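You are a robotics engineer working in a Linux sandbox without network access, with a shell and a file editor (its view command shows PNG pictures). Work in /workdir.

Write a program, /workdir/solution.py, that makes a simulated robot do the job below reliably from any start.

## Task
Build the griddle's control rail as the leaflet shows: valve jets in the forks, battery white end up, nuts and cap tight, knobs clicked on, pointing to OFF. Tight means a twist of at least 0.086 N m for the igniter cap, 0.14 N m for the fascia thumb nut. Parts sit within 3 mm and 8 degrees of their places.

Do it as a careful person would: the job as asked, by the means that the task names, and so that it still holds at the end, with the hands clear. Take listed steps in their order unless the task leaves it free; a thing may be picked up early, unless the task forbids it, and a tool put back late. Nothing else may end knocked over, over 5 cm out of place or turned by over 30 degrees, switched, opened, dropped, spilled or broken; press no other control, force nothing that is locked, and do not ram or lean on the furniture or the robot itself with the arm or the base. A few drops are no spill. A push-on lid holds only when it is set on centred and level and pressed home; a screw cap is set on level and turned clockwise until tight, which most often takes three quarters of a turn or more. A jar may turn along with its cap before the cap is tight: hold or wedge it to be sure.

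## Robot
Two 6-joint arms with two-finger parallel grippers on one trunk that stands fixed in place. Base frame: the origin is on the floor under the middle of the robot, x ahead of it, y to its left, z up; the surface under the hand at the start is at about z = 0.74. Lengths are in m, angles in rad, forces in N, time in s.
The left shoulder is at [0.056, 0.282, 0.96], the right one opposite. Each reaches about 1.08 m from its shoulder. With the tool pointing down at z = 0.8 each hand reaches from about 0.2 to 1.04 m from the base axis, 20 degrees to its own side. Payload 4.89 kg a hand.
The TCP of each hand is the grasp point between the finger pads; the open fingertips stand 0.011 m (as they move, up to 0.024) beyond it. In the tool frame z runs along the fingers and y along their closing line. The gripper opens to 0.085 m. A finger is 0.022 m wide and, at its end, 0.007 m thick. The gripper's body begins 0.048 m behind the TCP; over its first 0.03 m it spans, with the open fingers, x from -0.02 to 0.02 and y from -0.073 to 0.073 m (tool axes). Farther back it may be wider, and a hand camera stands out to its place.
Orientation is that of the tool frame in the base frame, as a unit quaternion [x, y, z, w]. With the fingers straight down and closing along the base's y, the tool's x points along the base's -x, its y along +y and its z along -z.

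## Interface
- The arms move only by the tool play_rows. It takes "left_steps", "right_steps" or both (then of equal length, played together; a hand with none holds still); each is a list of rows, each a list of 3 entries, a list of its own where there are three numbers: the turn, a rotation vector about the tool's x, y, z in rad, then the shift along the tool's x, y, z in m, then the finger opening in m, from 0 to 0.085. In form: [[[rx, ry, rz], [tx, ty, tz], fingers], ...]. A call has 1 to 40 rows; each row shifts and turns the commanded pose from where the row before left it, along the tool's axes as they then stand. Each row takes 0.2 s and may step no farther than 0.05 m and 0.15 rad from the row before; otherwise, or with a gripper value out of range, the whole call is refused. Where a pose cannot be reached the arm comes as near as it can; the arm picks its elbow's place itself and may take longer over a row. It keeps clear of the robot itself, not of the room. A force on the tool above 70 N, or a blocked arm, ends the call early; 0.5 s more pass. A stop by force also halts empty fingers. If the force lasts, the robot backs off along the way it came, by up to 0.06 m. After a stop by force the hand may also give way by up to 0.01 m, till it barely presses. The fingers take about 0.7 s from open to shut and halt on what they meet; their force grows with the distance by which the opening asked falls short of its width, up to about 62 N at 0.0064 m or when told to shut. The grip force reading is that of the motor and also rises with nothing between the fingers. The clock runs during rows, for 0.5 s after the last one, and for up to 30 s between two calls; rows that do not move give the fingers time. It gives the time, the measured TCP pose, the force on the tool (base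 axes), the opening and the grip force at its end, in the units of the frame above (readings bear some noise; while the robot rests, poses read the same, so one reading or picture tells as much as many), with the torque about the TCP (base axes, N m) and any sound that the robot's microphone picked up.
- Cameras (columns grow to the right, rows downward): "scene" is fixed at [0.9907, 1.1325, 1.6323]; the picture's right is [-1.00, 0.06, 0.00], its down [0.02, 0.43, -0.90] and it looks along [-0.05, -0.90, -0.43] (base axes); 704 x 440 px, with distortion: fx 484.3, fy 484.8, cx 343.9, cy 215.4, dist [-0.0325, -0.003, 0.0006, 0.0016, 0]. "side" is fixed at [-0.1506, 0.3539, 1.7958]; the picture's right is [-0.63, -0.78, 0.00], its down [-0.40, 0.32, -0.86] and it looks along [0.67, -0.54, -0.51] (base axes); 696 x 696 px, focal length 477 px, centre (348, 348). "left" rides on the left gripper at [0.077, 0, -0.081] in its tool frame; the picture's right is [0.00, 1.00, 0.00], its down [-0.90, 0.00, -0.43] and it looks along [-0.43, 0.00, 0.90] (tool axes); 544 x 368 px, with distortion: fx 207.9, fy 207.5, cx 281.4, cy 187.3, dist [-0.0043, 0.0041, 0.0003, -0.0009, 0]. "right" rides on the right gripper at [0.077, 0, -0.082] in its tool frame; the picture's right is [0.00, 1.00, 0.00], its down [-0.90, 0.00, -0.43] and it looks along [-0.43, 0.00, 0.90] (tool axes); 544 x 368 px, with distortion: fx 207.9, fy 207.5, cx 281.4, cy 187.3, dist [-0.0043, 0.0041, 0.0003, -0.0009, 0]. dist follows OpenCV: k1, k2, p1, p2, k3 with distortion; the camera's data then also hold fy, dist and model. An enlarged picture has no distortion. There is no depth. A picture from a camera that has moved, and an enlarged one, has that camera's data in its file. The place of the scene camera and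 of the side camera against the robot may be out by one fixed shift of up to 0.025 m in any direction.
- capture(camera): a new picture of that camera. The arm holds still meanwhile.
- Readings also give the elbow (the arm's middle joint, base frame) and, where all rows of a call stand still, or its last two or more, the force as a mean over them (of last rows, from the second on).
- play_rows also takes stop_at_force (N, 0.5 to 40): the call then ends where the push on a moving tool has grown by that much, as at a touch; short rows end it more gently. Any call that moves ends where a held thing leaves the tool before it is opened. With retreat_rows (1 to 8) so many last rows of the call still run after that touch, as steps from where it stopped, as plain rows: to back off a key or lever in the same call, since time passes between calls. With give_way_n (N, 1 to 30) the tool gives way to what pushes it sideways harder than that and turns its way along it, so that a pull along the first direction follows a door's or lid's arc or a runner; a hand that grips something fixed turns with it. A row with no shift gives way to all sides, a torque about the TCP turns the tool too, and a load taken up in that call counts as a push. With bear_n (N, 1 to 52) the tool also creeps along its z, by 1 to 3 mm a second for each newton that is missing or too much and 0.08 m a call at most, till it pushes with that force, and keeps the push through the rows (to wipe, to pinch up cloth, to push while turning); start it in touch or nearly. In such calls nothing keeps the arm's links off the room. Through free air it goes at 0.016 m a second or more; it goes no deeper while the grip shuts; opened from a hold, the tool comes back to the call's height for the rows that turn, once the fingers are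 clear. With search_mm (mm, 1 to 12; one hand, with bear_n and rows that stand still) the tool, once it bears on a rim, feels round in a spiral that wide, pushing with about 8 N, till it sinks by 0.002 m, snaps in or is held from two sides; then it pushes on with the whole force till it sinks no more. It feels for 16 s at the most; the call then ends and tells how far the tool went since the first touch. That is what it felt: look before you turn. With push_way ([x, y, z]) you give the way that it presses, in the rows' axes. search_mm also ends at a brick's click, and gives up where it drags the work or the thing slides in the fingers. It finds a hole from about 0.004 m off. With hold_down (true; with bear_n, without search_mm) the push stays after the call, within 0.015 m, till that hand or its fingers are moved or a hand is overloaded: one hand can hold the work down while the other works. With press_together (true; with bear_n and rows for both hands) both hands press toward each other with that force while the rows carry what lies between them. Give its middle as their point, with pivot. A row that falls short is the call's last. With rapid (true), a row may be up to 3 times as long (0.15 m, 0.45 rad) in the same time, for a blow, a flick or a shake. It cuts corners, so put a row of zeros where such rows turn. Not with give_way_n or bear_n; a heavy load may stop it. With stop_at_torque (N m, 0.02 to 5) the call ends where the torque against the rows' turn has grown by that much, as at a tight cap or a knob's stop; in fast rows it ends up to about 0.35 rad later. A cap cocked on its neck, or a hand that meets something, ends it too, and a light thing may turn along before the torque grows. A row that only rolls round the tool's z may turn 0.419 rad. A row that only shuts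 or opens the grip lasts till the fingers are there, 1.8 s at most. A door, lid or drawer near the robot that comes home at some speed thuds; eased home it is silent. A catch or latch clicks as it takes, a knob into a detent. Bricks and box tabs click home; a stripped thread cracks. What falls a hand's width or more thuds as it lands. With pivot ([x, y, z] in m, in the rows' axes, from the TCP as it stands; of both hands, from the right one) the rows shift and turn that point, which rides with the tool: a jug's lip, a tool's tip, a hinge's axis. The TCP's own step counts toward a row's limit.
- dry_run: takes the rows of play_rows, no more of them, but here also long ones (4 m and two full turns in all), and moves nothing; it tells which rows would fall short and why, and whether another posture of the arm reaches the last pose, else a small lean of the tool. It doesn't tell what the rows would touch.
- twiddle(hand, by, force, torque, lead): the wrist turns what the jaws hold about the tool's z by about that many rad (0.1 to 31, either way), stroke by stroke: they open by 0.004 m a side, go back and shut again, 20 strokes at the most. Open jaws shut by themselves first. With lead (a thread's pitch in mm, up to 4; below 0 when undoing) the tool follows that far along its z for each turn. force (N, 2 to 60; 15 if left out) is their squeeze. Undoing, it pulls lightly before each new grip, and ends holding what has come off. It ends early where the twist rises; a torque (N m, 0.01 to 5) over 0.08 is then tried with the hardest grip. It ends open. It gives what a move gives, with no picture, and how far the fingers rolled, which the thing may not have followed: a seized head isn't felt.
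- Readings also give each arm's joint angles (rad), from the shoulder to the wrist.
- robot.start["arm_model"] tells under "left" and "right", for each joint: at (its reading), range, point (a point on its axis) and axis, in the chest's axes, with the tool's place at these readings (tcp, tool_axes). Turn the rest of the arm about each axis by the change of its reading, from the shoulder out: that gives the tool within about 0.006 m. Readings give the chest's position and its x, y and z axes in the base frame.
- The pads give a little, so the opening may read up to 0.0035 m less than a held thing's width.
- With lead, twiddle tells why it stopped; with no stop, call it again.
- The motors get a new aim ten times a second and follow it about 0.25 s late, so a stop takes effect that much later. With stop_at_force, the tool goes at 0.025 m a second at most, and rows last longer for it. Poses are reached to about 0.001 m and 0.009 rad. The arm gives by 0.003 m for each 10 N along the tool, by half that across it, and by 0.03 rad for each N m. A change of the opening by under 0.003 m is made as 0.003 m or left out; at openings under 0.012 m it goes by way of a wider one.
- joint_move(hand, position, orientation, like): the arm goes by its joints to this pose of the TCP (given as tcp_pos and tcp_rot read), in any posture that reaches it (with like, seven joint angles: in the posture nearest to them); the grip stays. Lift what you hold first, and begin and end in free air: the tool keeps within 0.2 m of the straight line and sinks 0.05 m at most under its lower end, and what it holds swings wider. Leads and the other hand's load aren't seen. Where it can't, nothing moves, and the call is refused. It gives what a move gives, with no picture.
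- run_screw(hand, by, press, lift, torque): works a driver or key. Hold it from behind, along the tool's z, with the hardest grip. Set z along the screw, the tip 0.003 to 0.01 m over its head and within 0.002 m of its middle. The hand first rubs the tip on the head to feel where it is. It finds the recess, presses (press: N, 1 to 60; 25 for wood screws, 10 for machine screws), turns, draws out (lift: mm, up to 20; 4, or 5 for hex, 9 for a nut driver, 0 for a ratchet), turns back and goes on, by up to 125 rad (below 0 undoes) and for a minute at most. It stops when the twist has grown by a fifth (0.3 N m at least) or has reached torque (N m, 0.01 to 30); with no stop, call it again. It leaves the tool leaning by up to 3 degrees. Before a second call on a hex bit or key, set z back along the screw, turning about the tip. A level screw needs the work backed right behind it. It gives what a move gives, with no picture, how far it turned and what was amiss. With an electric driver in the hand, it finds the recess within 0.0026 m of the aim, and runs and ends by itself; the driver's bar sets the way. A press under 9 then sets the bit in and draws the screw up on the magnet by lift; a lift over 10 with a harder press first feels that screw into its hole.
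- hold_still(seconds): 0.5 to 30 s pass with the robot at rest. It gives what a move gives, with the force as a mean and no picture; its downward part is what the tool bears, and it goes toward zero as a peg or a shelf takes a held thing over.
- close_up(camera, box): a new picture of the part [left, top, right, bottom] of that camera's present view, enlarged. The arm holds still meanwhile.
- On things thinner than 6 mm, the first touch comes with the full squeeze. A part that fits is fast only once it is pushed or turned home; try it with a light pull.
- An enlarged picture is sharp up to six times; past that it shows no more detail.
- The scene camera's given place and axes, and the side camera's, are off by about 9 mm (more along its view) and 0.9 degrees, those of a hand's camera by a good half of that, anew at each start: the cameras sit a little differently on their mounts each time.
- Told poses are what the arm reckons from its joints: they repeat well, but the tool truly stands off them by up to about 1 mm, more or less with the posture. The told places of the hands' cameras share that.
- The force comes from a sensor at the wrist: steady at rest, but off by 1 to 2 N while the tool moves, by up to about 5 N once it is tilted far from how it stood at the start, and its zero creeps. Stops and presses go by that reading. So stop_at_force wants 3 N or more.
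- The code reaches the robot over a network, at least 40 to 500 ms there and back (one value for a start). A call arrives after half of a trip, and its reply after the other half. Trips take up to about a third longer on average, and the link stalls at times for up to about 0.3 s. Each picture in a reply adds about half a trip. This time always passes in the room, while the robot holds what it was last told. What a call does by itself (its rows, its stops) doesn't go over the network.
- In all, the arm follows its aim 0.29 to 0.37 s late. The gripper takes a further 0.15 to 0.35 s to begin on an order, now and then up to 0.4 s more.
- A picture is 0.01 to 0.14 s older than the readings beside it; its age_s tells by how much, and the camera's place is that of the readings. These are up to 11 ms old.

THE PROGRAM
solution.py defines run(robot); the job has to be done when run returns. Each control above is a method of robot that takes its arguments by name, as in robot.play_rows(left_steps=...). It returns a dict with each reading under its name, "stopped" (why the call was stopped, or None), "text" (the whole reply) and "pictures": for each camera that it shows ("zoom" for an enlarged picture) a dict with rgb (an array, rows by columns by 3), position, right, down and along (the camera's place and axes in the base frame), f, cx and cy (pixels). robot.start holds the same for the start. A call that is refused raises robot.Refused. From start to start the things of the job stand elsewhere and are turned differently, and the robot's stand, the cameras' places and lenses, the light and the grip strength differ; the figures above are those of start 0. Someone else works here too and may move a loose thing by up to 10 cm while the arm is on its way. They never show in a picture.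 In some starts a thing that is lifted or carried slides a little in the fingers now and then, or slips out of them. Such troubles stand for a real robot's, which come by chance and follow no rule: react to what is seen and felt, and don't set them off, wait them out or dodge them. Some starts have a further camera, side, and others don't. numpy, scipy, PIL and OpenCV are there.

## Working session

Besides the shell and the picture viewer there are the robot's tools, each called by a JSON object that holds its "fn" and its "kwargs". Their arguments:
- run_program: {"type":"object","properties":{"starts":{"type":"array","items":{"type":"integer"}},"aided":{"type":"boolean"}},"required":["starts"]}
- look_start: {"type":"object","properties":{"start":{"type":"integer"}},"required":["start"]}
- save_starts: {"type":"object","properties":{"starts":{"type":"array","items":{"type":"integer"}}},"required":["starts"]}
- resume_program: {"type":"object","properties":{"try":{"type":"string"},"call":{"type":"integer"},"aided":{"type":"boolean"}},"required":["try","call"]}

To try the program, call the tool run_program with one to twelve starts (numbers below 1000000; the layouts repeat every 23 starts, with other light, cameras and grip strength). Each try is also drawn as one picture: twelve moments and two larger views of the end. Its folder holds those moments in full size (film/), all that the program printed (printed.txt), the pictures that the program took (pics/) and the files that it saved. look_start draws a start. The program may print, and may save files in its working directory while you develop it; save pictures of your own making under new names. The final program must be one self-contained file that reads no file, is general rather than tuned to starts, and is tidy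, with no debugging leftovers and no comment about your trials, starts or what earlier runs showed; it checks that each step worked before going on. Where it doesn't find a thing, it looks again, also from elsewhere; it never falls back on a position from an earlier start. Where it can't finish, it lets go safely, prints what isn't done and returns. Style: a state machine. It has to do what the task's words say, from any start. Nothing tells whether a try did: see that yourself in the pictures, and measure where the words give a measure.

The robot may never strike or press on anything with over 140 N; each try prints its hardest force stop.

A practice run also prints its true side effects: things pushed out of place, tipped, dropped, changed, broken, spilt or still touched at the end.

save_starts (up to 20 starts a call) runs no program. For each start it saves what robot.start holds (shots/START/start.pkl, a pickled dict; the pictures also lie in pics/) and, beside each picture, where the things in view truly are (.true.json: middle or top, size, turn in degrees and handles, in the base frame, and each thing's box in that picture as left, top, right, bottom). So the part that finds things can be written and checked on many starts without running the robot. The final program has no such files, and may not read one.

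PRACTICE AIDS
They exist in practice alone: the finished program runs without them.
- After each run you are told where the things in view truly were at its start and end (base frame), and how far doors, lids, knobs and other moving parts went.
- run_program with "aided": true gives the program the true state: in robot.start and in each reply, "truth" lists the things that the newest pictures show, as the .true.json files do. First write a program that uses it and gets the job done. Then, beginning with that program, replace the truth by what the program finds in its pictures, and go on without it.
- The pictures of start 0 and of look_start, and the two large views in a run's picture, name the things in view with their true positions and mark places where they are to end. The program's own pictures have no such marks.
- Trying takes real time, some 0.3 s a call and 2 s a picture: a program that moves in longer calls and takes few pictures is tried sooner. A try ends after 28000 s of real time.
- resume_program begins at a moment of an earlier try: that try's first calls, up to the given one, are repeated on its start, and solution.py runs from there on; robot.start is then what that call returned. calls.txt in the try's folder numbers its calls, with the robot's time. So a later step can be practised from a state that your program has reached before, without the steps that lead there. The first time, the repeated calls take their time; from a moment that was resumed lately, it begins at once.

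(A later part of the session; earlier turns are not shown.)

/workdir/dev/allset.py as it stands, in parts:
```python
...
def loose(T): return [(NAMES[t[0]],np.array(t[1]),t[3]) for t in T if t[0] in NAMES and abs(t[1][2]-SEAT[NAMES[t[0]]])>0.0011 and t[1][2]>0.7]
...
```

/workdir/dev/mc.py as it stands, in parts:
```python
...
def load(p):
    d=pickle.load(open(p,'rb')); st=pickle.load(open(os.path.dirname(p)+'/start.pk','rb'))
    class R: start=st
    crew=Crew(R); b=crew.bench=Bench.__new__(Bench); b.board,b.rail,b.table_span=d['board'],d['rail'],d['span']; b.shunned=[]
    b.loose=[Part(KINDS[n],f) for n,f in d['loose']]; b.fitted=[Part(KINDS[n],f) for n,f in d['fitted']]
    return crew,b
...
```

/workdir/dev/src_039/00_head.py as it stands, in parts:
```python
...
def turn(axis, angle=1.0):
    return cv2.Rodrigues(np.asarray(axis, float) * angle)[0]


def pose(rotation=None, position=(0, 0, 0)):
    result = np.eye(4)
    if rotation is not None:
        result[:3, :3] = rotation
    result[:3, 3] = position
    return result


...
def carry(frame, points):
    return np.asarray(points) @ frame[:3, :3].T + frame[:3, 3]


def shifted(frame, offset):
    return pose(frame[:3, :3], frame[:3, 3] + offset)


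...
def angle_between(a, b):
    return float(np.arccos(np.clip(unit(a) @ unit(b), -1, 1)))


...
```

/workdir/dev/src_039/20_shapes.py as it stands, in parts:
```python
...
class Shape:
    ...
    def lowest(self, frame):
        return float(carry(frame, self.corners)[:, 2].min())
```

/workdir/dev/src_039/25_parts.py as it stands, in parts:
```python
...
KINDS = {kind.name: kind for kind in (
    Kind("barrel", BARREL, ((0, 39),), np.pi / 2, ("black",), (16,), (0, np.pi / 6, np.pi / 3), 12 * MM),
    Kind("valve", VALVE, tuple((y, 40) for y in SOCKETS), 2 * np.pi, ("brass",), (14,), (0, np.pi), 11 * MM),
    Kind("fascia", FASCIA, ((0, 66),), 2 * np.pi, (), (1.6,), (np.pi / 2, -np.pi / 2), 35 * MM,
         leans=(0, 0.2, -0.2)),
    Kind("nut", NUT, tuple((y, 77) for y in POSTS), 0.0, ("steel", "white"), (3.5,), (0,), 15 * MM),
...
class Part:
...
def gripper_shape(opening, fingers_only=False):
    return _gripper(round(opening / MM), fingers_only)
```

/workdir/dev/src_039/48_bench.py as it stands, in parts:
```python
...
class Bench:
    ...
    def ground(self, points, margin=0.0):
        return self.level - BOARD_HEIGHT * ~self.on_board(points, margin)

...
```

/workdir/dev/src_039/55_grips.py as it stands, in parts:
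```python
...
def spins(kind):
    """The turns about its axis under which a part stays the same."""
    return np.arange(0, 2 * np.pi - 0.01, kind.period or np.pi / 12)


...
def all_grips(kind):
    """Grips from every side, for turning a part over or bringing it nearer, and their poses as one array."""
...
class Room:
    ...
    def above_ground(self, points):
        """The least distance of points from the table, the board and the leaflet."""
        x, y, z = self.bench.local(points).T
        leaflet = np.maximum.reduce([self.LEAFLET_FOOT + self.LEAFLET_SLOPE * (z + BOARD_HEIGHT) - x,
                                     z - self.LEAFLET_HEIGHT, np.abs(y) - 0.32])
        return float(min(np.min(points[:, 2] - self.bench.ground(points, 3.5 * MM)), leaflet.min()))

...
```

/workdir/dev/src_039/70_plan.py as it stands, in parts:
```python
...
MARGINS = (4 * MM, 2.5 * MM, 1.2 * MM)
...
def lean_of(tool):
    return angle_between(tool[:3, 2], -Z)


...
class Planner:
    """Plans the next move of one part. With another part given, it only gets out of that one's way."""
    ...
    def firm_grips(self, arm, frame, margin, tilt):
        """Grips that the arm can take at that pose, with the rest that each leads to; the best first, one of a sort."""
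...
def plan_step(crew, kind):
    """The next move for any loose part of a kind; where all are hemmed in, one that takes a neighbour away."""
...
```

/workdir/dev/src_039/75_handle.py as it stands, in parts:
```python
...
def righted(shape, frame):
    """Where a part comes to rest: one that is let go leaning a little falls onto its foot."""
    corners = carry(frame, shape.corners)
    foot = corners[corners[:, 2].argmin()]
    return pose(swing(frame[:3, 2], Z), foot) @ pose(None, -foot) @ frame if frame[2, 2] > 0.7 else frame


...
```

```bash
cd /workdir/dev; cat > _nutloop.py <<'E'
from mc import *
for f in sorted(glob.glob('/tmp/mc/bad_*.pk')):
    p,name,frame=pickle.load(open(f,'rb'))
    if name!='nut' or frame[2,2]>-0.9: continue
    crew,b=load(p); kind=KINDS[name]
    b.loose=[q for q in b.loose if q.kind is not kind]+[Part(kind,frame)]
    print(f,p)
    for _ in range(3):
        m=plan_step(crew,kind); b.loose.remove(m.part)
        r=righted(kind.shape,m.target)
        print(' ',m.arm.name if hasattr(m.arm,'name') else m.arm.side,'from',(m.part.centre*1000).round(),'tilt',round(np.degrees(m.part.tilt)),'lean',round(np.degrees(lean_of(m.part.frame@m.grip.tool))),'->',(m.target[:3,3]*1000).round(),'tilt',round(np.degrees(angle_between(m.target[:3,2],Z))),'lean',round(np.degrees(lean_of(m.target@m.grip.tool))),'righted',round(np.degrees(angle_between(r[:3,2],Z))),m.margin,m.final)
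        if m.final: break
        b.loose.append(Part(kind,r))
E
python3 _nutloop.py; grep -n "def righted" -A14 src/*.py; grep -c "nut.*tilt 180" /tmp/mc0.txt /tmp/mc1.txt;  grep "nut.*tilt 180" /tmp/mc0.txt /tmp/mc1.txt
```

```text
src/75_handle.py:129:def righted(shape, frame):
src/75_handle.py-130-    """Where a part comes to rest: one that is let go leaning a little falls onto its foot."""
src/75_handle.py-131-    corners = carry(frame, shape.corners)
src/75_handle.py-132-    foot = corners[corners[:, 2].argmin()]
src/75_handle.py-133-    return pose(swing(frame[:3, 2], Z), foot) @ pose(None, -foot) @ frame if frame[2, 2] > 0.7 else frame
src/75_handle.py-134-
src/75_handle.py-135-
src/75_handle.py-136-def lift(arm):
src/75_handle.py-137-    if arm.tool[2, 3] < HIGH_LEVEL - 0.06:
src/75_handle.py-138-        arm.go(arm.raised(arm.aim, arm.aim[2, 3] + 0.05), step=0.01)
src/75_handle.py-139-
src/75_handle.py-140-
src/75_handle.py-141-def leave(arm):
src/75_handle.py-142-    """Lowers what the hand holds, if anything, until it rests on what is under it, and lets it go."""
src/75_handle.py-143-    if arm.held:
/tmp/mc0.txt:3
/tmp/mc1.txt:1
/tmp/mc0.txt:BAD nut cover [ -77. -128.] tilt 180 yaw 86 railx 0.84 ['nut', 'nut', 'nut', 'nut', 'nut', 'nut', 'nut', 'nut'] 43s 037_start135/state6.pk
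/tmp/mc0.txt:BAD nut cover [-204.  -59.] tilt 180 yaw -131 railx 0.79 ['nut', 'nut', 'nut', 'nut', 'nut', 'nut', 'nut', 'nut'] 42s 038_start150/state7.pk
/tmp/mc0.txt:BAD nut cover [-79. -82.] tilt 180 yaw -32 railx 0.80 ['nut', 'nut', 'nut', 'nut', 'nut', 'nut', 'nut', 'nut'] 40s 039_start167/state7.pk
/tmp/mc1.txt:BAD nut cover [ -61. -193.] tilt 180 yaw 108 railx 0.84 ['nut', 'nut', 'nut', 'nut', 'nut', 'nut', 'nut', 'nut'] 33s 037_start135/state6.pkTraceback (most recent call last):
  File "/workdir/dev/_nutloop.py", line 1, in <module>
    from mc import *
  File "/workdir/dev/mc.py", line 4, in <module>
    rng=np.random.default_rng(int(sys.argv[1])); T=float(sys.argv[2]); t0=time.time()
                                  ~~~~~~~~^^^
IndexError: list index out of range
```

```bash
cd /workdir/dev; python3 _nutloop.py 0 0
```

```text
/tmp/mc/bad_0_1798515798.pk /workdir/runs/037_start135/state6.pk
  1 from [ 768. -143.  758.] tilt 180 lean 0 -> [ 732. -168.  766.] tilt 180 lean 0 righted 180 0.004 False
  1 from [ 732. -168.  758.] tilt 180 lean 0 -> [769. -68. 766.] tilt 180 lean 0 righted 180 0.004 False
  1 from [769. -68. 758.] tilt 180 lean 0 -> [ 732. -168.  766.] tilt 180 lean 0 righted 180 0.004 False
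/tmp/mc/bad_0_1798515873.pk /workdir/runs/038_start150/state7.pk
  1 from [590. -25. 746.] tilt 180 lean 0 -> [682. -55. 766.] tilt 180 lean 0 righted 180 0.004 False
  1 from [682. -55. 758.] tilt 180 lean 0 -> [719. -30. 766.] tilt 180 lean 0 righted 180 0.004 False
  1 from [719. -30. 758.] tilt 180 lean 0 -> [682. -55. 766.] tilt 180 lean 0 righted 180 0.004 False
/tmp/mc/bad_0_1798515989.pk /workdir/runs/039_start167/state7.pk
  1 from [ 717. -199.  759.] tilt 180 lean 0 -> [681.  34. 766.] tilt 180 lean 0 righted 180 0.004 False
  1 from [682.  34. 759.] tilt 180 lean 0 -> [681.  84. 766.] tilt 180 lean 0 righted 180 0.004 False
  1 from [682.  84. 759.] tilt 180 lean 0 -> [681.  34. 766.] tilt 180 lean 0 righted 180 0.004 False
/tmp/mc/bad_1_1798515664.pk /workdir/runs/037_start135/state6.pk
  -1 from [ 783. -209.  758.] tilt 180 lean 0 -> [ 769. -255.  766.] tilt 180 lean 0 righted 180 0.004 False
  -1 from [ 769. -255.  758.] tilt 180 lean 0 -> [ 807. -293.  766.] tilt 180 lean 0 righted 180 0.004 False
  -1 from [ 807. -293.  758.] tilt 180 lean 0 -> [ 857. -293.  766.] tilt 180 lean 0 righted 180 0.004 False
```

```bash
cd /workdir/dev; cat > _nutloop2.py <<'E'
from mc import *
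f='/tmp/mc/bad_0_1798515989.pk'
p,name,frame=pickle.load(open(f,'rb'))
crew,b=load(p); kind=KINDS[name]
frame=pose(turn(Y,np.pi),[0.681,0.034,0]); frame=shifted(frame,(b.ground(frame[None,:3,3])[0]-kind.shape.lowest(frame))*Z)
part=Part(kind,frame)
b.loose=[q for q in b.loose if q.kind is not kind]+[part]
P=Planner(crew,part)
grips,tools=all_grips(kind)
print(len(grips))
for g in grips[::len(spins(kind))]:
    t=frame@g.tool
    ln=np.degrees(lean_of(t))
    if ln<62:
        shut=gripper_shape(g.width)
        rest=P.rest(g,np.pi/2)
        print(f'lean {ln:.0f} w {g.width*1000:.1f} bearing {g.bearing*1000:.1f} ground {P.room.above_ground(carry(t,shut.corners))*1000:.1f} then lean {np.degrees(lean_of(rest@g.tool)):.0f} lowest {shut.lowest(rest@g.tool)*1000:.1f}')
for arm in crew.arms:
  for m in MARGINS:
    print(arm.side,m,[ (round(np.degrees(lean_of(frame@g.tool))),round(g.bearing*1000,1)) for g,r in itertools.islice(P.firm_grips(arm,frame,m,np.pi/2),4)])
E
python3 _nutloop2.py 0 0
```

```text
18672
lean 0 w 21.3 bearing 4.9 ground 5.9 then lean 90 lowest -34.1
lean 0 w 21.3 bearing 4.9 ground 5.9 then lean 90 lowest -39.6
lean 0 w 21.3 bearing 4.9 ground 5.9 then lean 90 lowest -45.1
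lean 0 w 21.3 bearing 6.9 ground 2.4 then lean 90 lowest -34.1
lean 0 w 21.3 bearing 6.9 ground 2.4 then lean 90 lowest -39.6
lean 0 w 21.3 bearing 6.9 ground 2.4 then lean 90 lowest -45.1
lean 0 w 21.3 bearing 9.8 ground -2.6 then lean 90 lowest -34.1
lean 0 w 21.3 bearing 9.8 ground -2.6 then lean 90 lowest -39.6
lean 0 w 21.3 bearing 9.8 ground -2.6 then lean 90 lowest -45.1
lean 0 w 21.3 bearing 4.9 ground 6.2 then lean 90 lowest -34.1
lean 0 w 21.3 bearing 4.9 ground 6.2 then lean 90 lowest -39.6
lean 0 w 21.3 bearing 4.9 ground 6.2 then lean 90 lowest -45.1
lean 0 w 21.3 bearing 6.5 ground 3.2 then lean 90 lowest -34.1
lean 0 w 21.3 bearing 6.5 ground 3.2 then lean 90 lowest -39.6
lean 0 w 21.3 bearing 6.5 ground 3.2 then lean 90 lowest -45.1
lean 0 w 21.3 bearing 8.9 ground -0.3 then lean 90 lowest -34.1
lean 0 w 21.3 bearing 8.9 ground -0.3 then lean 90 lowest -39.6
lean 0 w 21.3 bearing 8.9 ground -0.3 then lean 90 lowest -45.1
lean 0 w 21.3 bearing 9.8 ground -5.3 then lean 90 lowest -34.1
lean 0 w 21.3 bearing 9.8 ground -5.3 then lean 90 lowest -39.6
lean 0 w 21.3 bearing 9.8 ground -5.3 then lean 90 lowest -45.1
lean 0 w 21.3 bearing 6.1 ground 3.5 then lean 90 lowest -34.1
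lean 0 w 21.3 bearing 6.1 ground 3.5 then lean 90 lowest -39.6
lean 0 w 21.3 bearing 6.1 ground 3.5 then lean 90 lowest -45.1
lean 0 w 21.3 bearing 8.5 ground 0.5 then lean 90 lowest -34.1
lean 0 w 21.3 bearing 8.5 ground 0.5 then lean 90 lowest -39.6
lean 0 w 21.3 bearing 8.5 ground 0.5 then lean 90 lowest -45.1
lean 0 w 21.3 bearing 9.8 ground -3.0 then lean 90 lowest -34.1
lean 0 w 21.3 bearing 9.8 ground -3.0 then lean 90 lowest -39.6
lean 0 w 21.3 bearing 9.8 ground -3.0 then lean 90 lowest -45.1
lean 0 w 21.3 bearing 9.8 ground -8.0 then lean 90 lowest -34.1
lean 0 w 21.3 bearing 9.8 ground -8.0 then lean 90 lowest -39.6
lean 0 w 21.3 bearing 9.8 ground -8.0 then lean 90 lowest -45.1
lean 15 w 21.3 bearing 5.3 ground 4.6 then lean 75 lowest -69.8
lean 15 w 21.3 bearing 5.3 ground 3.2 then lean 75 lowest -64.5
lean 15 w 21.3 bearing 5.3 ground 1.8 then lean 75 lowest -59.2
lean 15 w 21.3 bearing 6.9 ground 1.3 then lean 75 lowest -70.7
lean 15 w 21.3 bearing 7.7 ground -0.2 then lean 75 lowest -65.4
lean 15 w 21.3 bearing 7.7 ground -1.6 then lean 75 lowest -60.1
lean 15 w 21.3 bearing 9.8 ground -3.6 then lean 75 lowest -72.0
lean 15 w 21.3 bearing 10.6 ground -5.0 then lean 75 lowest -66.7
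lean 15 w 21.3 bearing 10.6 ground -6.4 then lean 75 lowest -61.4
lean 15 w 21.3 bearing 6.7 ground 1.9 then lean 75 lowest -69.8
lean 15 w 21.3 bearing 6.7 ground 0.5 then lean 75 lowest -64.5
lean 15 w 21.3 bearing 6.7 ground -0.9 then lean 75 lowest -59.2
lean 15 w 21.3 bearing 9.6 ground -1.4 then lean 75 lowest -70.7
lean 15 w 21.3 bearing 9.8 ground -2.9 then lean 75 lowest -65.4
lean 15 w 21.3 bearing 9.8 ground -4.3 then lean 75 lowest -60.1
lean 15 w 21.3 bearing 10.2 ground -6.3 then lean 75 lowest -72.0
lean 15 w 21.3 bearing 10.6 ground -7.7 then lean 75 lowest -66.7
lean 15 w 21.3 bearing 10.6 ground -9.1 then lean 75 lowest -61.4
lean 15 w 21.3 bearing 6.4 ground 2.1 then lean 75 lowest -69.1
lean 15 w 21.3 bearing 6.4 ground 0.7 then lean 75 lowest -63.8
lean 15 w 21.3 bearing 6.4 ground -0.7 then lean 75 lowest -58.4
lean 15 w 21.3 bearing 9.2 ground -0.8 then lean 75 lowest -69.8
lean 15 w 21.3 bearing 9.2 ground -2.2 then lean 75 lowest -64.5
lean 15 w 21.3 bearing 9.2 ground -3.6 then lean 75 lowest -59.2
lean 15 w 21.3 bearing 10.6 ground -4.1 then lean 75 lowest -70.7
lean 15 w 21.3 bearing 10.6 ground -5.6 then lean 75 lowest -65.4
lean 15 w 21.3 bearing 10.6 ground -7.0 then lean 75 lowest -60.1
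lean 15 w 21.3 bearing 10.6 ground -9.0 then lean 75 lowest -72.0
lean 15 w 21.3 bearing 10.6 ground -10.4 then lean 75 lowest -66.7
lean 15 w 21.3 bearing 10.6 ground -11.8 then lean 75 lowest -61.4
lean 30 w 21.3 bearing 5.3 ground 3.7 then lean 60 lowest -33.8
lean 30 w 21.3 bearing 5.3 ground 0.9 then lean 60 lowest -29.1
lean 30 w 21.3 bearing 5.3 ground -1.8 then lean 60 lowest -24.3
lean 30 w 21.3 bearing 7.3 ground 0.6 then lean 60 lowest -35.6
lean 30 w 21.3 bearing 8.8 ground -2.1 then lean 60 lowest -30.8
lean 30 w 21.3 bearing 8.8 ground -4.9 then lean 60 lowest -26.0
lean 30 w 21.3 bearing 10.0 ground -3.7 then lean 60 lowest -38.1
lean 30 w 21.3 bearing 11.5 ground -6.5 then lean 60 lowest -33.3
lean 30 w 21.3 bearing 11.5 ground -9.2 then lean 60 lowest -28.5
lean 30 w 21.3 bearing 7.4 ground 1.0 then lean 60 lowest -33.8
lean 30 w 21.3 bearing 7.4 ground -1.8 then lean 60 lowest -29.1
lean 30 w 21.3 bearing 7.4 ground -4.5 then lean 60 lowest -24.3
lean 30 w 21.3 bearing 9.8 ground -2.1 then lean 60 lowest -35.6
lean 30 w 21.3 bearing 10.6 ground -4.8 then lean 60 lowest -30.8
lean 30 w 21.3 bearing 10.6 ground -7.6 then lean 60 lowest -26.0
lean 30 w 21.3 bearing 10.8 ground -6.4 then lean 60 lowest -38.1
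lean 30 w 21.3 bearing 11.5 ground -9.2 then lean 60 lowest -33.3
lean 30 w 21.3 bearing 11.5 ground -11.9 then lean 60 lowest -28.5
lean 30 w 21.3 bearing 7.2 ground 0.9 then lean 60 lowest -32.3
lean 30 w 21.3 bearing 7.2 ground -1.9 then lean 60 lowest -27.6
lean 30 w 21.3 bearing 6.0 ground -4.6 then lean 60 lowest -22.8
lean 30 w 21.3 bearing 9.6 ground -1.7 then lean 60 lowest -33.8
lean 30 w 21.3 bearing 9.6 ground -4.5 then lean 60 lowest -29.1
lean 30 w 21.3 bearing 8.5 ground -7.2 then lean 60 lowest -24.3
lean 30 w 21.3 bearing 11.5 ground -4.8 then lean 60 lowest -35.6
lean 30 w 21.3 bearing 11.5 ground -7.5 then lean 60 lowest -30.8
lean 30 w 21.3 bearing 10.6 ground -10.3 then lean 60 lowest -26.0
lean 30 w 21.3 bearing 11.5 ground -9.1 then lean 60 lowest -38.1
lean 30 w 21.3 bearing 11.5 ground -11.9 then lean 60 lowest -33.3
lean 30 w 21.3 bearing 10.6 ground -14.6 then lean 60 lowest -28.5
lean 45 w 21.3 bearing 7.9 ground 0.6 then lean 45 lowest -6.0
lean 45 w 21.3 bearing 10.5 ground -3.3 then lean 45 lowest -2.1
lean 45 w 21.3 bearing 10.5 ground -7.2 then lean 45 lowest 1.8
lean 45 w 21.3 bearing 9.1 ground -2.9 then lean 45 lowest -9.5
lean 45 w 21.3 bearing 12.0 ground -6.8 then lean 45 lowest -5.6
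lean 45 w 21.3 bearing 12.0 ground -10.7 then lean 45 lowest -1.7
lean 45 w 21.3 bearing 7.6 ground 0.4 then lean 45 lowest -3.5
lean 45 w 21.3 bearing 8.6 ground -3.5 then lean 45 lowest 0.4
lean 45 w 21.3 bearing 8.6 ground -7.4 then lean 45 lowest 4.3
lean 45 w 21.3 bearing 10.5 ground -2.1 then lean 45 lowest -6.0
lean 45 w 21.3 bearing 11.5 ground -6.0 then lean 45 lowest -2.1
lean 45 w 21.3 bearing 11.5 ground -9.9 then lean 45 lowest 1.8
lean 45 w 21.3 bearing 10.5 ground -5.6 then lean 45 lowest -9.5
lean 45 w 21.3 bearing 12.0 ground -9.5 then lean 45 lowest -5.6
lean 45 w 21.3 bearing 12.0 ground -13.4 then lean 45 lowest -1.7
lean 45 w 21.3 bearing 7.2 ground -0.2 then lean 45 lowest -1.4
lean 45 w 21.3 bearing 7.2 ground -4.1 then lean 45 lowest 2.5
lean 45 w 21.3 bearing 5.8 ground -8.0 then lean 45 lowest 6.4
lean 45 w 21.3 bearing 10.5 ground -2.3 then lean 45 lowest -3.5
lean 45 w 21.3 bearing 10.7 ground -6.2 then lean 45 lowest 0.4
lean 45 w 21.3 bearing 9.4 ground -10.1 then lean 45 lowest 4.3
lean 45 w 21.3 bearing 11.1 ground -4.8 then lean 45 lowest -6.0
lean 45 w 21.3 bearing 12.0 ground -8.7 then lean 45 lowest -2.1
lean 45 w 21.3 bearing 10.9 ground -12.6 then lean 45 lowest 1.8
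lean 45 w 21.3 bearing 11.1 ground -8.3 then lean 45 lowest -9.5
lean 45 w 21.3 bearing 12.0 ground -12.2 then lean 45 lowest -5.6
lean 45 w 21.3 bearing 10.9 ground -16.1 then lean 45 lowest -1.7
lean 60 w 21.3 bearing 5.5 ground -1.8 then lean 30 lowest 2.1
lean 60 w 21.3 bearing 5.5 ground -6.6 then lean 30 lowest 4.9
lean 60 w 21.3 bearing 6.5 ground 1.2 then lean 30 lowest -3.7
lean 60 w 21.3 bearing 10.8 ground -3.6 then lean 30 lowest -0.9
lean 60 w 21.3 bearing 10.8 ground -8.3 then lean 30 lowest 1.8
lean 60 w 21.3 bearing 6.5 ground -1.3 then lean 30 lowest -8.0
lean 60 w 21.3 bearing 11.9 ground -6.1 then lean 30 lowest -5.2
lean 60 w 21.3 bearing 11.9 ground -10.8 then lean 30 lowest -2.5
lean 60 w 21.3 bearing 7.4 ground 0.2 then lean 30 lowest -0.6
lean 60 w 21.3 bearing 8.8 ground -4.5 then lean 30 lowest 2.1
lean 60 w 21.3 bearing 8.8 ground -9.3 then lean 30 lowest 4.9
lean 60 w 21.3 bearing 9.8 ground -1.5 then lean 30 lowest -3.7
lean 60 w 21.3 bearing 11.9 ground -6.3 then lean 30 lowest -0.9
lean 60 w 21.3 bearing 11.9 ground -11.0 then lean 30 lowest 1.8
lean 60 w 21.3 bearing 9.8 ground -4.0 then lean 30 lowest -8.0
lean 60 w 21.3 bearing 11.9 ground -8.8 then lean 30 lowest -5.2
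lean 60 w 21.3 bearing 11.9 ground -13.5 then lean 30 lowest -2.5
lean 60 w 21.3 bearing 5.5 ground -1.0 then lean 30 lowest 2.0
lean 60 w 21.3 bearing 5.5 ground -5.7 then lean 30 lowest 4.7
lean 60 w 21.3 bearing 5.5 ground -10.5 then lean 30 lowest 7.5
lean 60 w 21.3 bearing 10.7 ground -2.5 then lean 30 lowest -0.6
lean 60 w 21.3 bearing 10.8 ground -7.2 then lean 30 lowest 2.1
lean 60 w 21.3 bearing 9.5 ground -12.0 then lean 30 lowest 4.9
lean 60 w 21.3 bearing 11.2 ground -4.2 then lean 30 lowest -3.7
lean 60 w 21.3 bearing 11.9 ground -9.0 then lean 30 lowest -0.9
lean 60 w 21.3 bearing 10.6 ground -13.7 then lean 30 lowest 1.8
lean 60 w 21.3 bearing 11.2 ground -6.7 then lean 30 lowest -8.0
lean 60 w 21.3 bearing 11.9 ground -11.5 then lean 30 lowest -5.2
lean 60 w 21.3 bearing 10.6 ground -16.2 then lean 30 lowest -2.5
lean 60 w 21.3 bearing 7.5 ground -23.0 then lean 30 lowest 4.9
lean 60 w 21.3 bearing 7.5 ground -18.3 then lean 30 lowest 2.1
lean 60 w 21.3 bearing 10.8 ground -24.8 then lean 30 lowest 1.8
lean 60 w 21.3 bearing 10.8 ground -20.0 then lean 30 lowest -0.9
lean 60 w 21.3 bearing 7.2 ground -15.3 then lean 30 lowest -3.7
lean 60 w 21.3 bearing 11.5 ground -27.3 then lean 30 lowest -2.5
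lean 60 w 21.3 bearing 11.5 ground -22.5 then lean 30 lowest -5.2
lean 60 w 21.3 bearing 7.2 ground -17.8 then lean 30 lowest -8.0
lean 60 w 21.3 bearing 8.8 ground -25.7 then lean 30 lowest 4.9
lean 60 w 21.3 bearing 8.8 ground -21.0 then lean 30 lowest 2.1
lean 60 w 21.3 bearing 7.6 ground -16.2 then lean 30 lowest -0.6
lean 60 w 21.3 bearing 11.5 ground -27.5 then lean 30 lowest 1.8
lean 60 w 21.3 bearing 11.5 ground -22.7 then lean 30 lowest -0.9
lean 60 w 21.3 bearing 9.6 ground -18.0 then lean 30 lowest -3.7
lean 60 w 21.3 bearing 11.5 ground -30.0 then lean 30 lowest -2.5
lean 60 w 21.3 bearing 11.5 ground -25.2 then lean 30 lowest -5.2
lean 60 w 21.3 bearing 9.6 ground -20.5 then lean 30 lowest -8.0
lean 60 w 21.3 bearing 5.1 ground -26.9 then lean 30 lowest 7.5
lean 60 w 21.3 bearing 5.1 ground -22.2 then lean 30 lowest 4.7
lean 60 w 21.3 bearing 5.1 ground -17.4 then lean 30 lowest 2.0
lean 60 w 21.3 bearing 8.7 ground -28.4 then lean 30 lowest 4.9
lean 60 w 21.3 bearing 10.1 ground -23.7 then lean 30 lowest 2.1
lean 60 w 21.3 bearing 10.1 ground -18.9 then lean 30 lowest -0.6
lean 60 w 21.3 bearing 10.6 ground -30.2 then lean 30 lowest 1.8
lean 60 w 21.3 bearing 11.5 ground -25.4 then lean 30 lowest -0.9
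lean 60 w 21.3 bearing 10.8 ground -20.7 then lean 30 lowest -3.7
lean 60 w 21.3 bearing 10.6 ground -32.7 then lean 30 lowest -2.5
lean 60 w 21.3 bearing 11.5 ground -27.9 then lean 30 lowest -5.2
lean 60 w 21.3 bearing 10.8 ground -23.2 then lean 30 lowest -8.0
lean 45 w 21.3 bearing 5.0 ground -4.7 then lean 45 lowest 4.3
lean 45 w 21.3 bearing 5.0 ground -0.8 then lean 45 lowest 0.4
lean 45 w 21.3 bearing 9.7 ground -7.2 then lean 45 lowest 1.8
lean 45 w 21.3 bearing 9.7 ground -3.3 then lean 45 lowest -2.1
lean 45 w 21.3 bearing 7.6 ground 0.6 then lean 45 lowest -6.0
lean 45 w 21.3 bearing 12.0 ground -10.7 then lean 45 lowest -1.7
lean 45 w 21.3 bearing 12.0 ground -6.8 then lean 45 lowest -5.6
lean 45 w 21.3 bearing 8.6 ground -2.9 then lean 45 lowest -9.5
lean 45 w 21.3 bearing 9.1 ground -7.4 then lean 45 lowest 4.3
lean 45 w 21.3 bearing 9.1 ground -3.5 then lean 45 lowest 0.4
lean 45 w 21.3 bearing 7.9 ground 0.4 then lean 45 lowest -3.5
lean 45 w 21.3 bearing 11.1 ground -9.9 then lean 45 lowest 1.8
lean 45 w 21.3 bearing 11.1 ground -6.0 then lean 45 lowest -2.1
lean 45 w 21.3 bearing 10.5 ground -2.1 then lean 45 lowest -6.0
lean 45 w 21.3 bearing 12.0 ground -13.4 then lean 45 lowest -1.7
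lean 45 w 21.3 bearing 12.0 ground -9.5 then lean 45 lowest -5.6
lean 45 w 21.3 bearing 10.7 ground -5.6 then lean 45 lowest -9.5
lean 45 w 21.3 bearing 5.4 ground -8.0 then lean 45 lowest 6.4
lean 45 w 21.3 bearing 6.4 ground -4.1 then lean 45 lowest 2.5
lean 45 w 21.3 bearing 6.4 ground -0.2 then lean 45 lowest -1.4
lean 45 w 21.3 bearing 9.8 ground -10.1 then lean 45 lowest 4.3
lean 45 w 21.3 bearing 10.5 ground -6.2 then lean 45 lowest 0.4
lean 45 w 21.3 bearing 10.5 ground -2.3 then lean 45 lowest -3.5
lean 45 w 21.3 bearing 11.2 ground -12.6 then lean 45 lowest 1.8
lean 45 w 21.3 bearing 12.0 ground -8.7 then lean 45 lowest -2.1
lean 45 w 21.3 bearing 11.5 ground -4.8 then lean 45 lowest -6.0
lean 45 w 21.3 bearing 11.2 ground -16.1 then lean 45 lowest -1.7
lean 45 w 21.3 bearing 12.0 ground -12.2 then lean 45 lowest -5.6
lean 45 w 21.3 bearing 11.5 ground -8.3 then lean 45 lowest -9.5
lean 30 w 21.3 bearing 9.5 ground -4.9 then lean 60 lowest 2.4
lean 30 w 21.3 bearing 9.5 ground -2.1 then lean 60 lowest -2.4
lean 30 w 21.3 bearing 7.4 ground 0.6 then lean 60 lowest -7.1
lean 30 w 21.3 bearing 11.9 ground -9.2 then lean 60 lowest -0.1
lean 30 w 21.3 bearing 11.9 ground -6.5 then lean 60 lowest -4.9
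lean 30 w 21.3 bearing 10.2 ground -3.7 then lean 60 lowest -9.6
lean 30 w 21.3 bearing 7.0 ground -4.5 then lean 60 lowest 4.1
lean 30 w 21.3 bearing 7.0 ground -1.8 then lean 60 lowest -0.6
lean 30 w 21.3 bearing 7.0 ground 1.0 then lean 60 lowest -5.4
lean 30 w 21.3 bearing 11.2 ground -7.6 then lean 60 lowest 2.4
lean 30 w 21.3 bearing 11.2 ground -4.8 then lean 60 lowest -2.4
lean 30 w 21.3 bearing 10.0 ground -2.1 then lean 60 lowest -7.1
lean 30 w 21.3 bearing 11.9 ground -11.9 then lean 60 lowest -0.1
lean 30 w 21.3 bearing 11.9 ground -9.2 then lean 60 lowest -4.9
lean 30 w 21.3 bearing 10.8 ground -6.4 then lean 60 lowest -9.6
lean 30 w 21.3 bearing 5.8 ground -4.6 then lean 60 lowest 5.6
lean 30 w 21.3 bearing 6.5 ground -1.9 then lean 60 lowest 0.9
lean 30 w 21.3 bearing 6.5 ground 0.9 then lean 60 lowest -3.9
lean 30 w 21.3 bearing 9.6 ground -7.2 then lean 60 lowest 4.1
lean 30 w 21.3 bearing 10.0 ground -4.5 then lean 60 lowest -0.6
lean 30 w 21.3 bearing 10.0 ground -1.7 then lean 60 lowest -5.4
lean 30 w 21.3 bearing 11.7 ground -10.3 then lean 60 lowest 2.4
lean 30 w 21.3 bearing 11.9 ground -7.5 then lean 60 lowest -2.4
lean 30 w 21.3 bearing 11.9 ground -4.8 then lean 60 lowest -7.1
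lean 30 w 21.3 bearing 11.7 ground -14.6 then lean 60 lowest -0.1
lean 30 w 21.3 bearing 11.9 ground -11.9 then lean 60 lowest -4.9
lean 30 w 21.3 bearing 11.9 ground -9.1 then lean 60 lowest -9.6
lean 15 w 21.3 bearing 4.9 ground 1.8 then lean 75 lowest -6.5
lean 15 w 21.3 bearing 4.9 ground 3.2 then lean 75 lowest -11.8
lean 15 w 21.3 bearing 4.9 ground 4.6 then lean 75 lowest -17.1
lean 15 w 21.3 bearing 7.7 ground -1.6 then lean 75 lowest -7.4
lean 15 w 21.3 bearing 7.7 ground -0.2 then lean 75 lowest -12.7
lean 15 w 21.3 bearing 7.7 ground 1.3 then lean 75 lowest -18.0
lean 15 w 21.3 bearing 11.1 ground -6.4 then lean 75 lowest -8.7
lean 15 w 21.3 bearing 11.1 ground -5.0 then lean 75 lowest -14.0
lean 15 w 21.3 bearing 10.5 ground -3.6 then lean 75 lowest -19.3
lean 15 w 21.3 bearing 7.0 ground -0.9 then lean 75 lowest -6.5
lean 15 w 21.3 bearing 7.0 ground 0.5 then lean 75 lowest -11.8
lean 15 w 21.3 bearing 7.0 ground 1.9 then lean 75 lowest -17.1
lean 15 w 21.3 bearing 10.1 ground -4.3 then lean 75 lowest -7.4
lean 15 w 21.3 bearing 10.1 ground -2.9 then lean 75 lowest -12.7
lean 15 w 21.3 bearing 10.1 ground -1.4 then lean 75 lowest -18.0
lean 15 w 21.3 bearing 11.1 ground -9.1 then lean 75 lowest -8.7
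lean 15 w 21.3 bearing 11.1 ground -7.7 then lean 75 lowest -14.0
lean 15 w 21.3 bearing 11.1 ground -6.3 then lean 75 lowest -19.3
lean 15 w 21.3 bearing 6.3 ground -0.7 then lean 75 lowest -5.7
lean 15 w 21.3 bearing 6.3 ground 0.7 then lean 75 lowest -11.1
lean 15 w 21.3 bearing 6.3 ground 2.1 then lean 75 lowest -16.4
lean 15 w 21.3 bearing 9.2 ground -3.6 then lean 75 lowest -6.5
lean 15 w 21.3 bearing 9.2 ground -2.2 then lean 75 lowest -11.8
lean 15 w 21.3 bearing 9.2 ground -0.8 then lean 75 lowest -17.1
lean 15 w 21.3 bearing 11.1 ground -7.0 then lean 75 lowest -7.4
lean 15 w 21.3 bearing 11.1 ground -5.6 then lean 75 lowest -12.7
lean 15 w 21.3 bearing 11.1 ground -4.1 then lean 75 lowest -18.0
lean 15 w 21.3 bearing 11.1 ground -11.8 then lean 75 lowest -8.7
lean 15 w 21.3 bearing 11.1 ground -10.4 then lean 75 lowest -14.0
lean 15 w 21.3 bearing 11.1 ground -9.0 then lean 75 lowest -19.3
1 0.004 []
1 0.0025 []
1 0.0012 []
-1 0.004 []
-1 0.0025 []
-1 0.0012 []
```

```bash
cd /workdir/dev; cat src/75_handle.py; cat src/90_job.py; grep -h "MOVE.*nut" ../runs/03[3-9]*/log.txt | awk '{print}' | head -5
```

```text
# --------------------------------------------------------------------------
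# Picking parts up and setting them down
# --------------------------------------------------------------------------

def refind(part, views, bench):
    """Corrects a loose part's pose by new views. Where they do not show it about as it lay, it is forgotten."""
    shape, frame = part.body
    others = bench.bodies(without=[part])
    freedom = slack(1e-4 if abs(frame[2, 2]) > 0.9999 else 0.03, 0.2, 0.005, 0.0006)
    reaches = (9, 6) * (shape is FASCIA) + (4, 3, 2, 1.3, 0.8, 0.6)
    found = Part(part.kind, respun(shape, fit(shape, frame, views, freedom, reaches, np.eye(3), others), views, others))
    charts = [Chart(view, bench, others) for view in views]
    found.score = verdict(found, charts, bench, others)
    trace("refound", describe(found), 1000 * (found.centre - part.centre))  #dev
    snap("refound", views[0], [found.body])  #dev
    if found.score < FAIR_SCORE:
        bench.loose.remove(part)
        raise Setback(f"the {part.kind.name} is not where it was")
    if shape is NUT and frame[2, 2] > 0.7 and (right := right_end_up(found, charts, bench, others)) is not found:
        part.frame = right.frame
        raise Setback("the nut stands on its head")
    if not part.kind.period:
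        found.frame[:3, :3] = swing(frame[:3, 2], found.frame[:3, 2]) @ frame[:3, :3]
    part.frame = found.frame


def close_on(arm, part, grip, margin):
    """Comes down on a part from just above it and shuts the fingers."""
    tool = part.frame @ grip.tool @ pose(None, -arm.off_centre * Y)
    arm.go(backed(tool, STANDOFF - 0.005))
    if arm.touch(tool, 5, step=0.005):
        arm.go(backed(tool, STANDOFF))
        raise Setback(f"the fingers met something on the way to the {part.kind.name}")
    arm.follow([tool])
    arm.set_fingers(0)
    arm.heard = ""
    trace("shut", grip.width, arm.width)  #dev
    if not grip.width - 4.5 * MM < arm.width < grip.width + 2 * MM:
        arm.set_fingers(opening_for(max(grip.width, arm.width), margin))
        arm.go(backed(tool, STANDOFF))
        raise Setback(f"the fingers did not close well on the {part.kind.name}")
    arm.held = Part(part.kind, inverse(tool) @ part.frame)


def pick_up(crew, move):
    """Looks at the part again from just above it, takes it and lifts it. The grip is shunned unless all that works."""
    arm, part, grip, bench = move.arm, move.part, move.grip, crew.bench
    bench.shunned.append(part.frame @ grip.tool)
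    arm.opening = opening_for(grip.width, move.margin)
    crew.travel(arm, backed(part.frame @ grip.tool, STANDOFF))
    refind(part, [arm.look(part.kind.shape.surround(part.frame, 0.02))], bench)
    bench.loose.remove(part)
    close_on(arm, part, grip, move.margin)
    tool = bench.shunned.pop()
    if arm.touch(shifted(arm.aim, 0.03 * Z), 11, step=0.005):
        bench.shunned.append(tool)
        raise Setback(f"the {part.kind.name} is stuck")


def measure_hold(arm, view):
    """Finds how the held part really sits between the fingers, in which it may have slid and turned."""
    held, tool = arm.held, view.tool
    keep("hold", view=view, kind=held.kind.name, frame=held.frame)  #dev
    shape, centre = held.kind.shape, carry(tool, held.centre)
    spin = 0.01 if held.kind.name in ("valve", "fascia") else 0.1
    slides = [-depth * MM * tool[2, :3] for depth in range(0, 16, 3)] + [along * MM * X for along in (-5, -2.5, 2.5)]

    def best_of(turns, asides, give):
        guesses = (tool @ pose(turn(angles), held.centre + slide + aside * Y) @ pose(None, -held.centre) @ held.frame
                   for angles, aside, slide in itertools.product(turns, asides, slides))
        frames = [fit(shape, guess, [view], np.array([*give, spin, 0.003, 0.001, 0.003]), axes=tool[:3, :3])
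                  for guess in guesses]
        return max((Part(held.kind, frame, edge_support(shape, frame, [view])) for frame in frames),
                   key=lambda part: part.score)

    straight = best_of([np.zeros(3)], (0, -1.2 * MM, 1.2 * MM), (0.012, 0.006))
    askew = best_of([0.006 / shape.radius * pitch * Y for pitch in range(-2, 3)] + [0.025 * X, -0.025 * X],
                    [(straight.centre - centre) @ tool[:3, 1]], (0.03, 0.06))
    best = askew if askew.score > straight.score + 0.06 else straight
    if best.score < 0.4:
        raise Setback(f"the {held.kind.name} is not seen between the fingers")
    best.frame = respun(*best.body, [view])
    offset = likeliest_offset(best.centre - centre, unit(best.centre - view.eye), tool[:3, 1], 40e-6 / shape.radius)
    for p in (best,): trace("hold", round(straight.score, 2), round(askew.score, 2), round(edge_support(*best.body, [view]), 2), tw(pose(None, held.centre), pose(tool[:3, :3].T @ p.frame[:3, :3] @ held.frame[:3, :3].T, carry(inverse(tool), p.centre))), (1000 * offset @ tool[:3, :3]).round(2) if p is best else "")  #dev
    arm.held = Part(held.kind, inverse(tool) @ shifted(best.frame, centre + offset - best.centre))
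    arm.off_centre = np.clip(arm.off_centre + 0.6 * offset @ tool[:3, 1], -1.5 * MM, 1.5 * MM)
    trace("off centre", arm.hand, 1000 * arm.off_centre)  #dev


def likeliest_offset(seen, sight, closing, range_doubt):
    """One picture tells little along its line of sight. A small offset is taken as it is, a large one as a slide."""
    slid = abs(seen @ np.cross(sight, closing))
    expected = np.diag(np.array([0.7 * MM, 0.7 * MM, max(0.7 * MM, 2 * (slid - MM))]) ** 2)
    return expected @ np.linalg.solve(expected + range_doubt ** 2 * np.outer(sight, sight), seen)


def check_hold(arm):
    measure_hold(arm, arm.look(arm.held.kind.shape.surround(arm.tool @ arm.held.frame, 0.015)))


def let_go(arm, margin):
    """Opens the fingers and draws them back."""
    arm.held = None
    arm.set_fingers(opening_for(arm.width + MM, margin))
    arm.go(backed(arm.aim, STANDOFF), step=0.025)


def put_down(crew, arm, target):
    """Sets the held part down at a free place. One that is left on its side may roll, so it is looked at anew."""
    crew.travel(arm, shifted(target @ inverse(arm.held.frame), 0.03 * Z))
    check_hold(arm)
    tool = aligned(arm, target, any_spin=True)
    arm.go(shifted(tool, 0.025 * Z))
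    if arm.touch(shifted(tool, 0.005 * Z), 4, step=0.005):
        arm.go(shifted(tool, 0.03 * Z))
        raise Setback("the spot for setting a part down is not free")
    arm.touch(shifted(tool, -0.005 * Z), 3, step=0.001)
    frame = shifted(tool @ arm.held.frame, (arm.tool - tool)[:3, 3] * [1, 1, 0])
    part = Part(arm.held.kind, righted(arm.held.kind.shape, frame))
    let_go(arm, MARGINS[0])
    if target[2, 2] > 0.999:
        crew.bench.loose.append(part)
    else:
        crew.bench.admit(filter(None, [crew.inspect(Seed(part.centre, [part.kind], 1), arm)]))


def righted(shape, frame):
    """Where a part comes to rest: one that is let go leaning a little falls onto its foot."""
    corners = carry(frame, shape.corners)
    foot = corners[corners[:, 2].argmin()]
    return pose(swing(frame[:3, 2], Z), foot) @ pose(None, -foot) @ frame if frame[2, 2] > 0.7 else frame


def lift(arm):
    if arm.tool[2, 3] < HIGH_LEVEL - 0.06:
        arm.go(arm.raised(arm.aim, arm.aim[2, 3] + 0.05), step=0.01)


def leave(arm):
    """Lowers what the hand holds, if anything, until it rests on what is under it, and lets it go."""
    if arm.held:
        arm.touch(shifted(arm.aim, (TABLE_LEVEL - arm.aim[2, 3]) * Z), 4, step=0.004)
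        let_go(arm, MARGINS[0])


def aligned(arm, target, any_spin=False):
    """The tool pose that has the held part at the target; a round part's own spin is left out."""
    frame = arm.held.frame
    if any_spin or not arm.held.kind.period:
        now = arm.aim @ frame
        target = pose(swing(now[:3, 2], target[:3, 2]) @ now[:3, :3], target[:3, 3])
    return target @ inverse(frame)


# --------------------------------------------------------------------------
# The job
# --------------------------------------------------------------------------

MOST_SETBACKS, MOST_ATTEMPTS, MOST_MOVES = 8, 3, 8
Stage = enum.IntEnum("Stage", "LOOSE LINED_UP INSERTED FASTENED")


class Job:
    """The state machine. Each state is a method that returns the next one; a setback leads to recover."""

    def __init__(self, robot):
        self.robot, self.crew = robot, Crew(robot)
        self.move = self.seat = self.seen = None
        self.stage = Stage.LOOSE  # how far the part of that move has come
        self.unchecked = None  # that part, while it is taken to be in its place but has not been seen there
        self.setbacks = self.attempts = self.moves = 0  # since a part was last fitted

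    def run(self):
        state = self.look_round
        while state is not None:
            trace("STATE", state.__name__)  #dev
            try:
                state = state()
            except Exception as setback:  # a refused call or a picture that fits nothing counts as one too
                print(f"{state.__name__}: {setback}")
                trace("SETBACK", setback if isinstance(setback, Setback) else "UNEXPECTED " + __import__("traceback").format_exc())  #dev
                self.setbacks += 1
                state = self.recover if self.setbacks <= MOST_SETBACKS else self.give_up

    def undone(self):
        bench = self.crew.bench
        return [kind for kind in KINDS.values() if bench is None or bench.open_seats(kind)]

    def look_round(self):
        crew, views = self.crew, self.crew.survey()
        if crew.bench is None:
            crew.find_bench(views)
        else:
            find_assembly(crew.bench, views)
        crew.take_stock(views, thorough=self.setbacks > 1)
        for p in crew.bench.loose: trace("HAVE", describe(p))  #dev
        truth_of(self.robot, "")  #dev
        return self.examine if self.unchecked else self.choose

    def choose(self):
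        if not self.undone():
            return self.finish
        self.moves, self.attempts = self.moves + 1, 0
        if self.moves > MOST_MOVES + self.setbacks:
            self.moves = 0
            raise Setback("moving parts about leads nowhere")
        self.move = plan_step(self.crew, self.undone()[0])
        trace("MOVE", describe(self.move.part), isinstance(self.move, Move) and (self.move.arm.hand, self.move.final, self.move.margin), self.move.target[:3, 3])  #dev
        return self.haul if isinstance(self.move, Haul) else self.pick

    def haul(self):
        carry_out(self.crew, self.move)
        return self.choose

    def pick(self):
        move = self.move
        if move.part.kind.name == "fascia":
            before = self.crew.bench.rail
            check_assembly(self.crew)
            move.target = self.crew.bench.rail @ inverse(before) @ move.target
        pick_up(self.crew, move)
        return self.line_up if move.final else self.set_down

    def set_down(self):
        put_down(self.crew, self.move.arm, self.move.target)
        return self.choose

    def line_up(self):
        self.seat, self.stage = present(self.crew, self.move), Stage.LINED_UP
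        return self.insert

    def insert(self):
        return self.fasten if insert(self.move.arm, self.seat) else self.draw_back

    def fasten(self):
        self.stage, fastening = Stage.INSERTED, FASTENINGS.get(self.move.part.kind.name)
        return self.draw_back if fastening and not fastening(self.move.arm, self.seat) else self.release

    def draw_back(self):
        """Lifts the part off its place for another attempt, unless the rail would come along."""
        arm, kind = self.move.arm, self.move.part.kind
        self.stage, self.attempts = Stage.LINED_UP, self.attempts + 1
        if arm.touch(shifted(arm.aim, (kind.entry + HOVER - height_over(arm, self.seat)) * Z), 8):
            self.stage = Stage.INSERTED
            raise Setback(f"the {kind.name} is stuck at its place")
        if self.attempts >= MOST_ATTEMPTS:
            raise Setback(f"the {kind.name} does not go into its place")
        return self.line_up

    def release(self):
        self.stage = Stage.FASTENED
        let_go(self.move.arm, MARGINS[1])
        self.take_as_placed()
        return self.verify

    def verify(self):
        """Looks at the part from where the hand stands."""
        part = self.unchecked
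        view = self.move.arm.look(part.kind.shape.surround(part.frame, 0.02))
        truth_of(self.robot, self.move.part.kind.name, "rail")  #dev
        return self.tick_off if is_seated(as_seen(part, [view], self.crew.bench), part.frame) else self.examine

    def examine(self):
        """In doubt, looks at the part's place from two sides, and at the rail too."""
        bench, part, kind = self.crew.bench, self.unchecked, self.unchecked.kind
        views = list(self.crew.close_views(part.centre, 0.08, arm=self.move.arm))
        track_assembly(bench, views, part.centre, slack(1e-4, 0.02, 0.005, 0.001), (6, 4, 3, 2, 1.3, 0.8, 0.6))
        self.seen, self.move.target = as_seen(part, views, bench, np.arange(0, kind.entry, 3 * MM)), part.frame
        fast = self.stage is Stage.FASTENED or kind.name not in FASTENINGS
        if fast and is_seated(self.seen, part.frame):
            return self.tick_off
        self.attempts += 1
        if self.seen.score < FAIR_SCORE or self.attempts > MOST_ATTEMPTS:
            self.take_as_loose()
            raise Setback(f"the {kind.name} is not seen in its place")
        spun = part.frame @ pose(turn(Z, turn_between(part.frame, self.seen.frame)[2]))
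        return self.turn_knob if fast and kind.name == "knob" and is_seated(self.seen, spun) else self.take_again

    def turn_knob(self):
        turn_to_off(self.crew, self.move, self.seen)
        return self.verify

    def take_again(self):
        """Takes hold of a part that rests at its place, to fasten it or to put it in anew."""
        move, offset = self.move, (self.seen.frame - self.move.target)[:3, 3]
        take_hold(self.crew, move, self.seen)
        self.take_as_loose()
        self.seat = shifted(move.target, offset * [1, 1, 0])
        return self.fasten if offset[2] < RESTS.get(move.part.kind.name, -np.inf) else self.draw_back

    def tick_off(self):
        trace("DONE", self.move.part.kind.name)  #dev
        save_state(self.crew, f"state{len(self.crew.bench.fitted)}.pk")  #dev
        self.unchecked, self.stage = None, Stage.LOOSE
        self.setbacks = self.moves = 0
        return self.choose

    def recover(self):
        """Frees the hands and looks round anew. A part that had come as far as its place may have stayed there."""
        self.free_hands()
        if self.unchecked:
            self.attempts += 1
            if self.attempts > MOST_ATTEMPTS:
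                self.take_as_loose()
        elif self.stage is not Stage.LOOSE:
            self.attempts = 0
            self.take_as_placed()
        return self.look_round

    def take_as_placed(self):
        self.unchecked = Part(self.move.part.kind, self.move.target)
        self.crew.bench.fitted.append(self.unchecked)

    def take_as_loose(self):
        self.crew.bench.fitted.remove(self.unchecked)
        self.unchecked, self.stage = None, Stage.LOOSE

    def free_hands(self):
        """Lifts the hands. A part that is in its place is left there, any other is put back where it was taken."""
        reply = self.robot.hold_still(seconds=0.5)
        for arm in self.crew.arms:
            arm.resync(reply)
            if self.stage >= Stage.INSERTED and arm is self.move.arm and (arm.held or not arm.opening):
                let_go(arm, MARGINS[1])
            if arm.held:
                held, arm.held = arm.held, None
                arm.set_fingers(0)
                arm.held = held if arm.width > EMPTY_WIDTH else None
            if arm.held:
                home = self.move.part.frame @ self.move.grip.tool
                if np.linalg.norm((arm.tool - home)[:2, 3]) > 0.015:
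                    lift(arm)
                    self.crew.travel(arm, shifted(home, 0.05 * Z))
                leave(arm)
            lift(arm)

    def finish(self):
        for arm in self.crew.arms:
            self.crew.park(arm)
        print("The control rail is built.")

    def give_up(self):
        last_steps = [functools.partial(action, arm) for action in (leave, self.crew.park) for arm in self.crew.arms]
        for step in (self.free_hands, *last_steps):
            try:
                step()
            except Exception as setback:
                print(f"give_up: {setback}")
        print("Not done: " + ", ".join(kind.name for kind in self.undone()))


def run(robot):
    robot = Logged(robot)  #dev
    Job(robot).run()
[243] MOVE nut [ 607.2 -234.8  746.9] yaw -94.2 tilt 0.0 s 0.74 ('right', True, 0.004) [0.7946 0.0287 0.8293]
[277] MOVE nut [ 711.4 -344.8  758.7] yaw -36.6 tilt 0.0 s 0.73 ('right', True, 0.004) [ 0.7942 -0.3614  0.8293]
[352] MOVE nut [ 679.5 -289.   747.4] yaw -59.4 tilt 0.0 s 0.75 ('right', True, 0.004) [ 0.8393 -0.3101  0.8299]
[383] MOVE nut [ 740.5 -299.9  759.5] yaw -41.4 tilt 0.0 s 0.65 ('right', False, 0.004) [ 0.7708 -0.114   0.7529]
[397] MOVE nut [ 770.7 -113.6  759.6] yaw 0.4 tilt 0.0 s 0.00 ('left', True, 0.004) [0.8474 0.0803 0.8299]
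```

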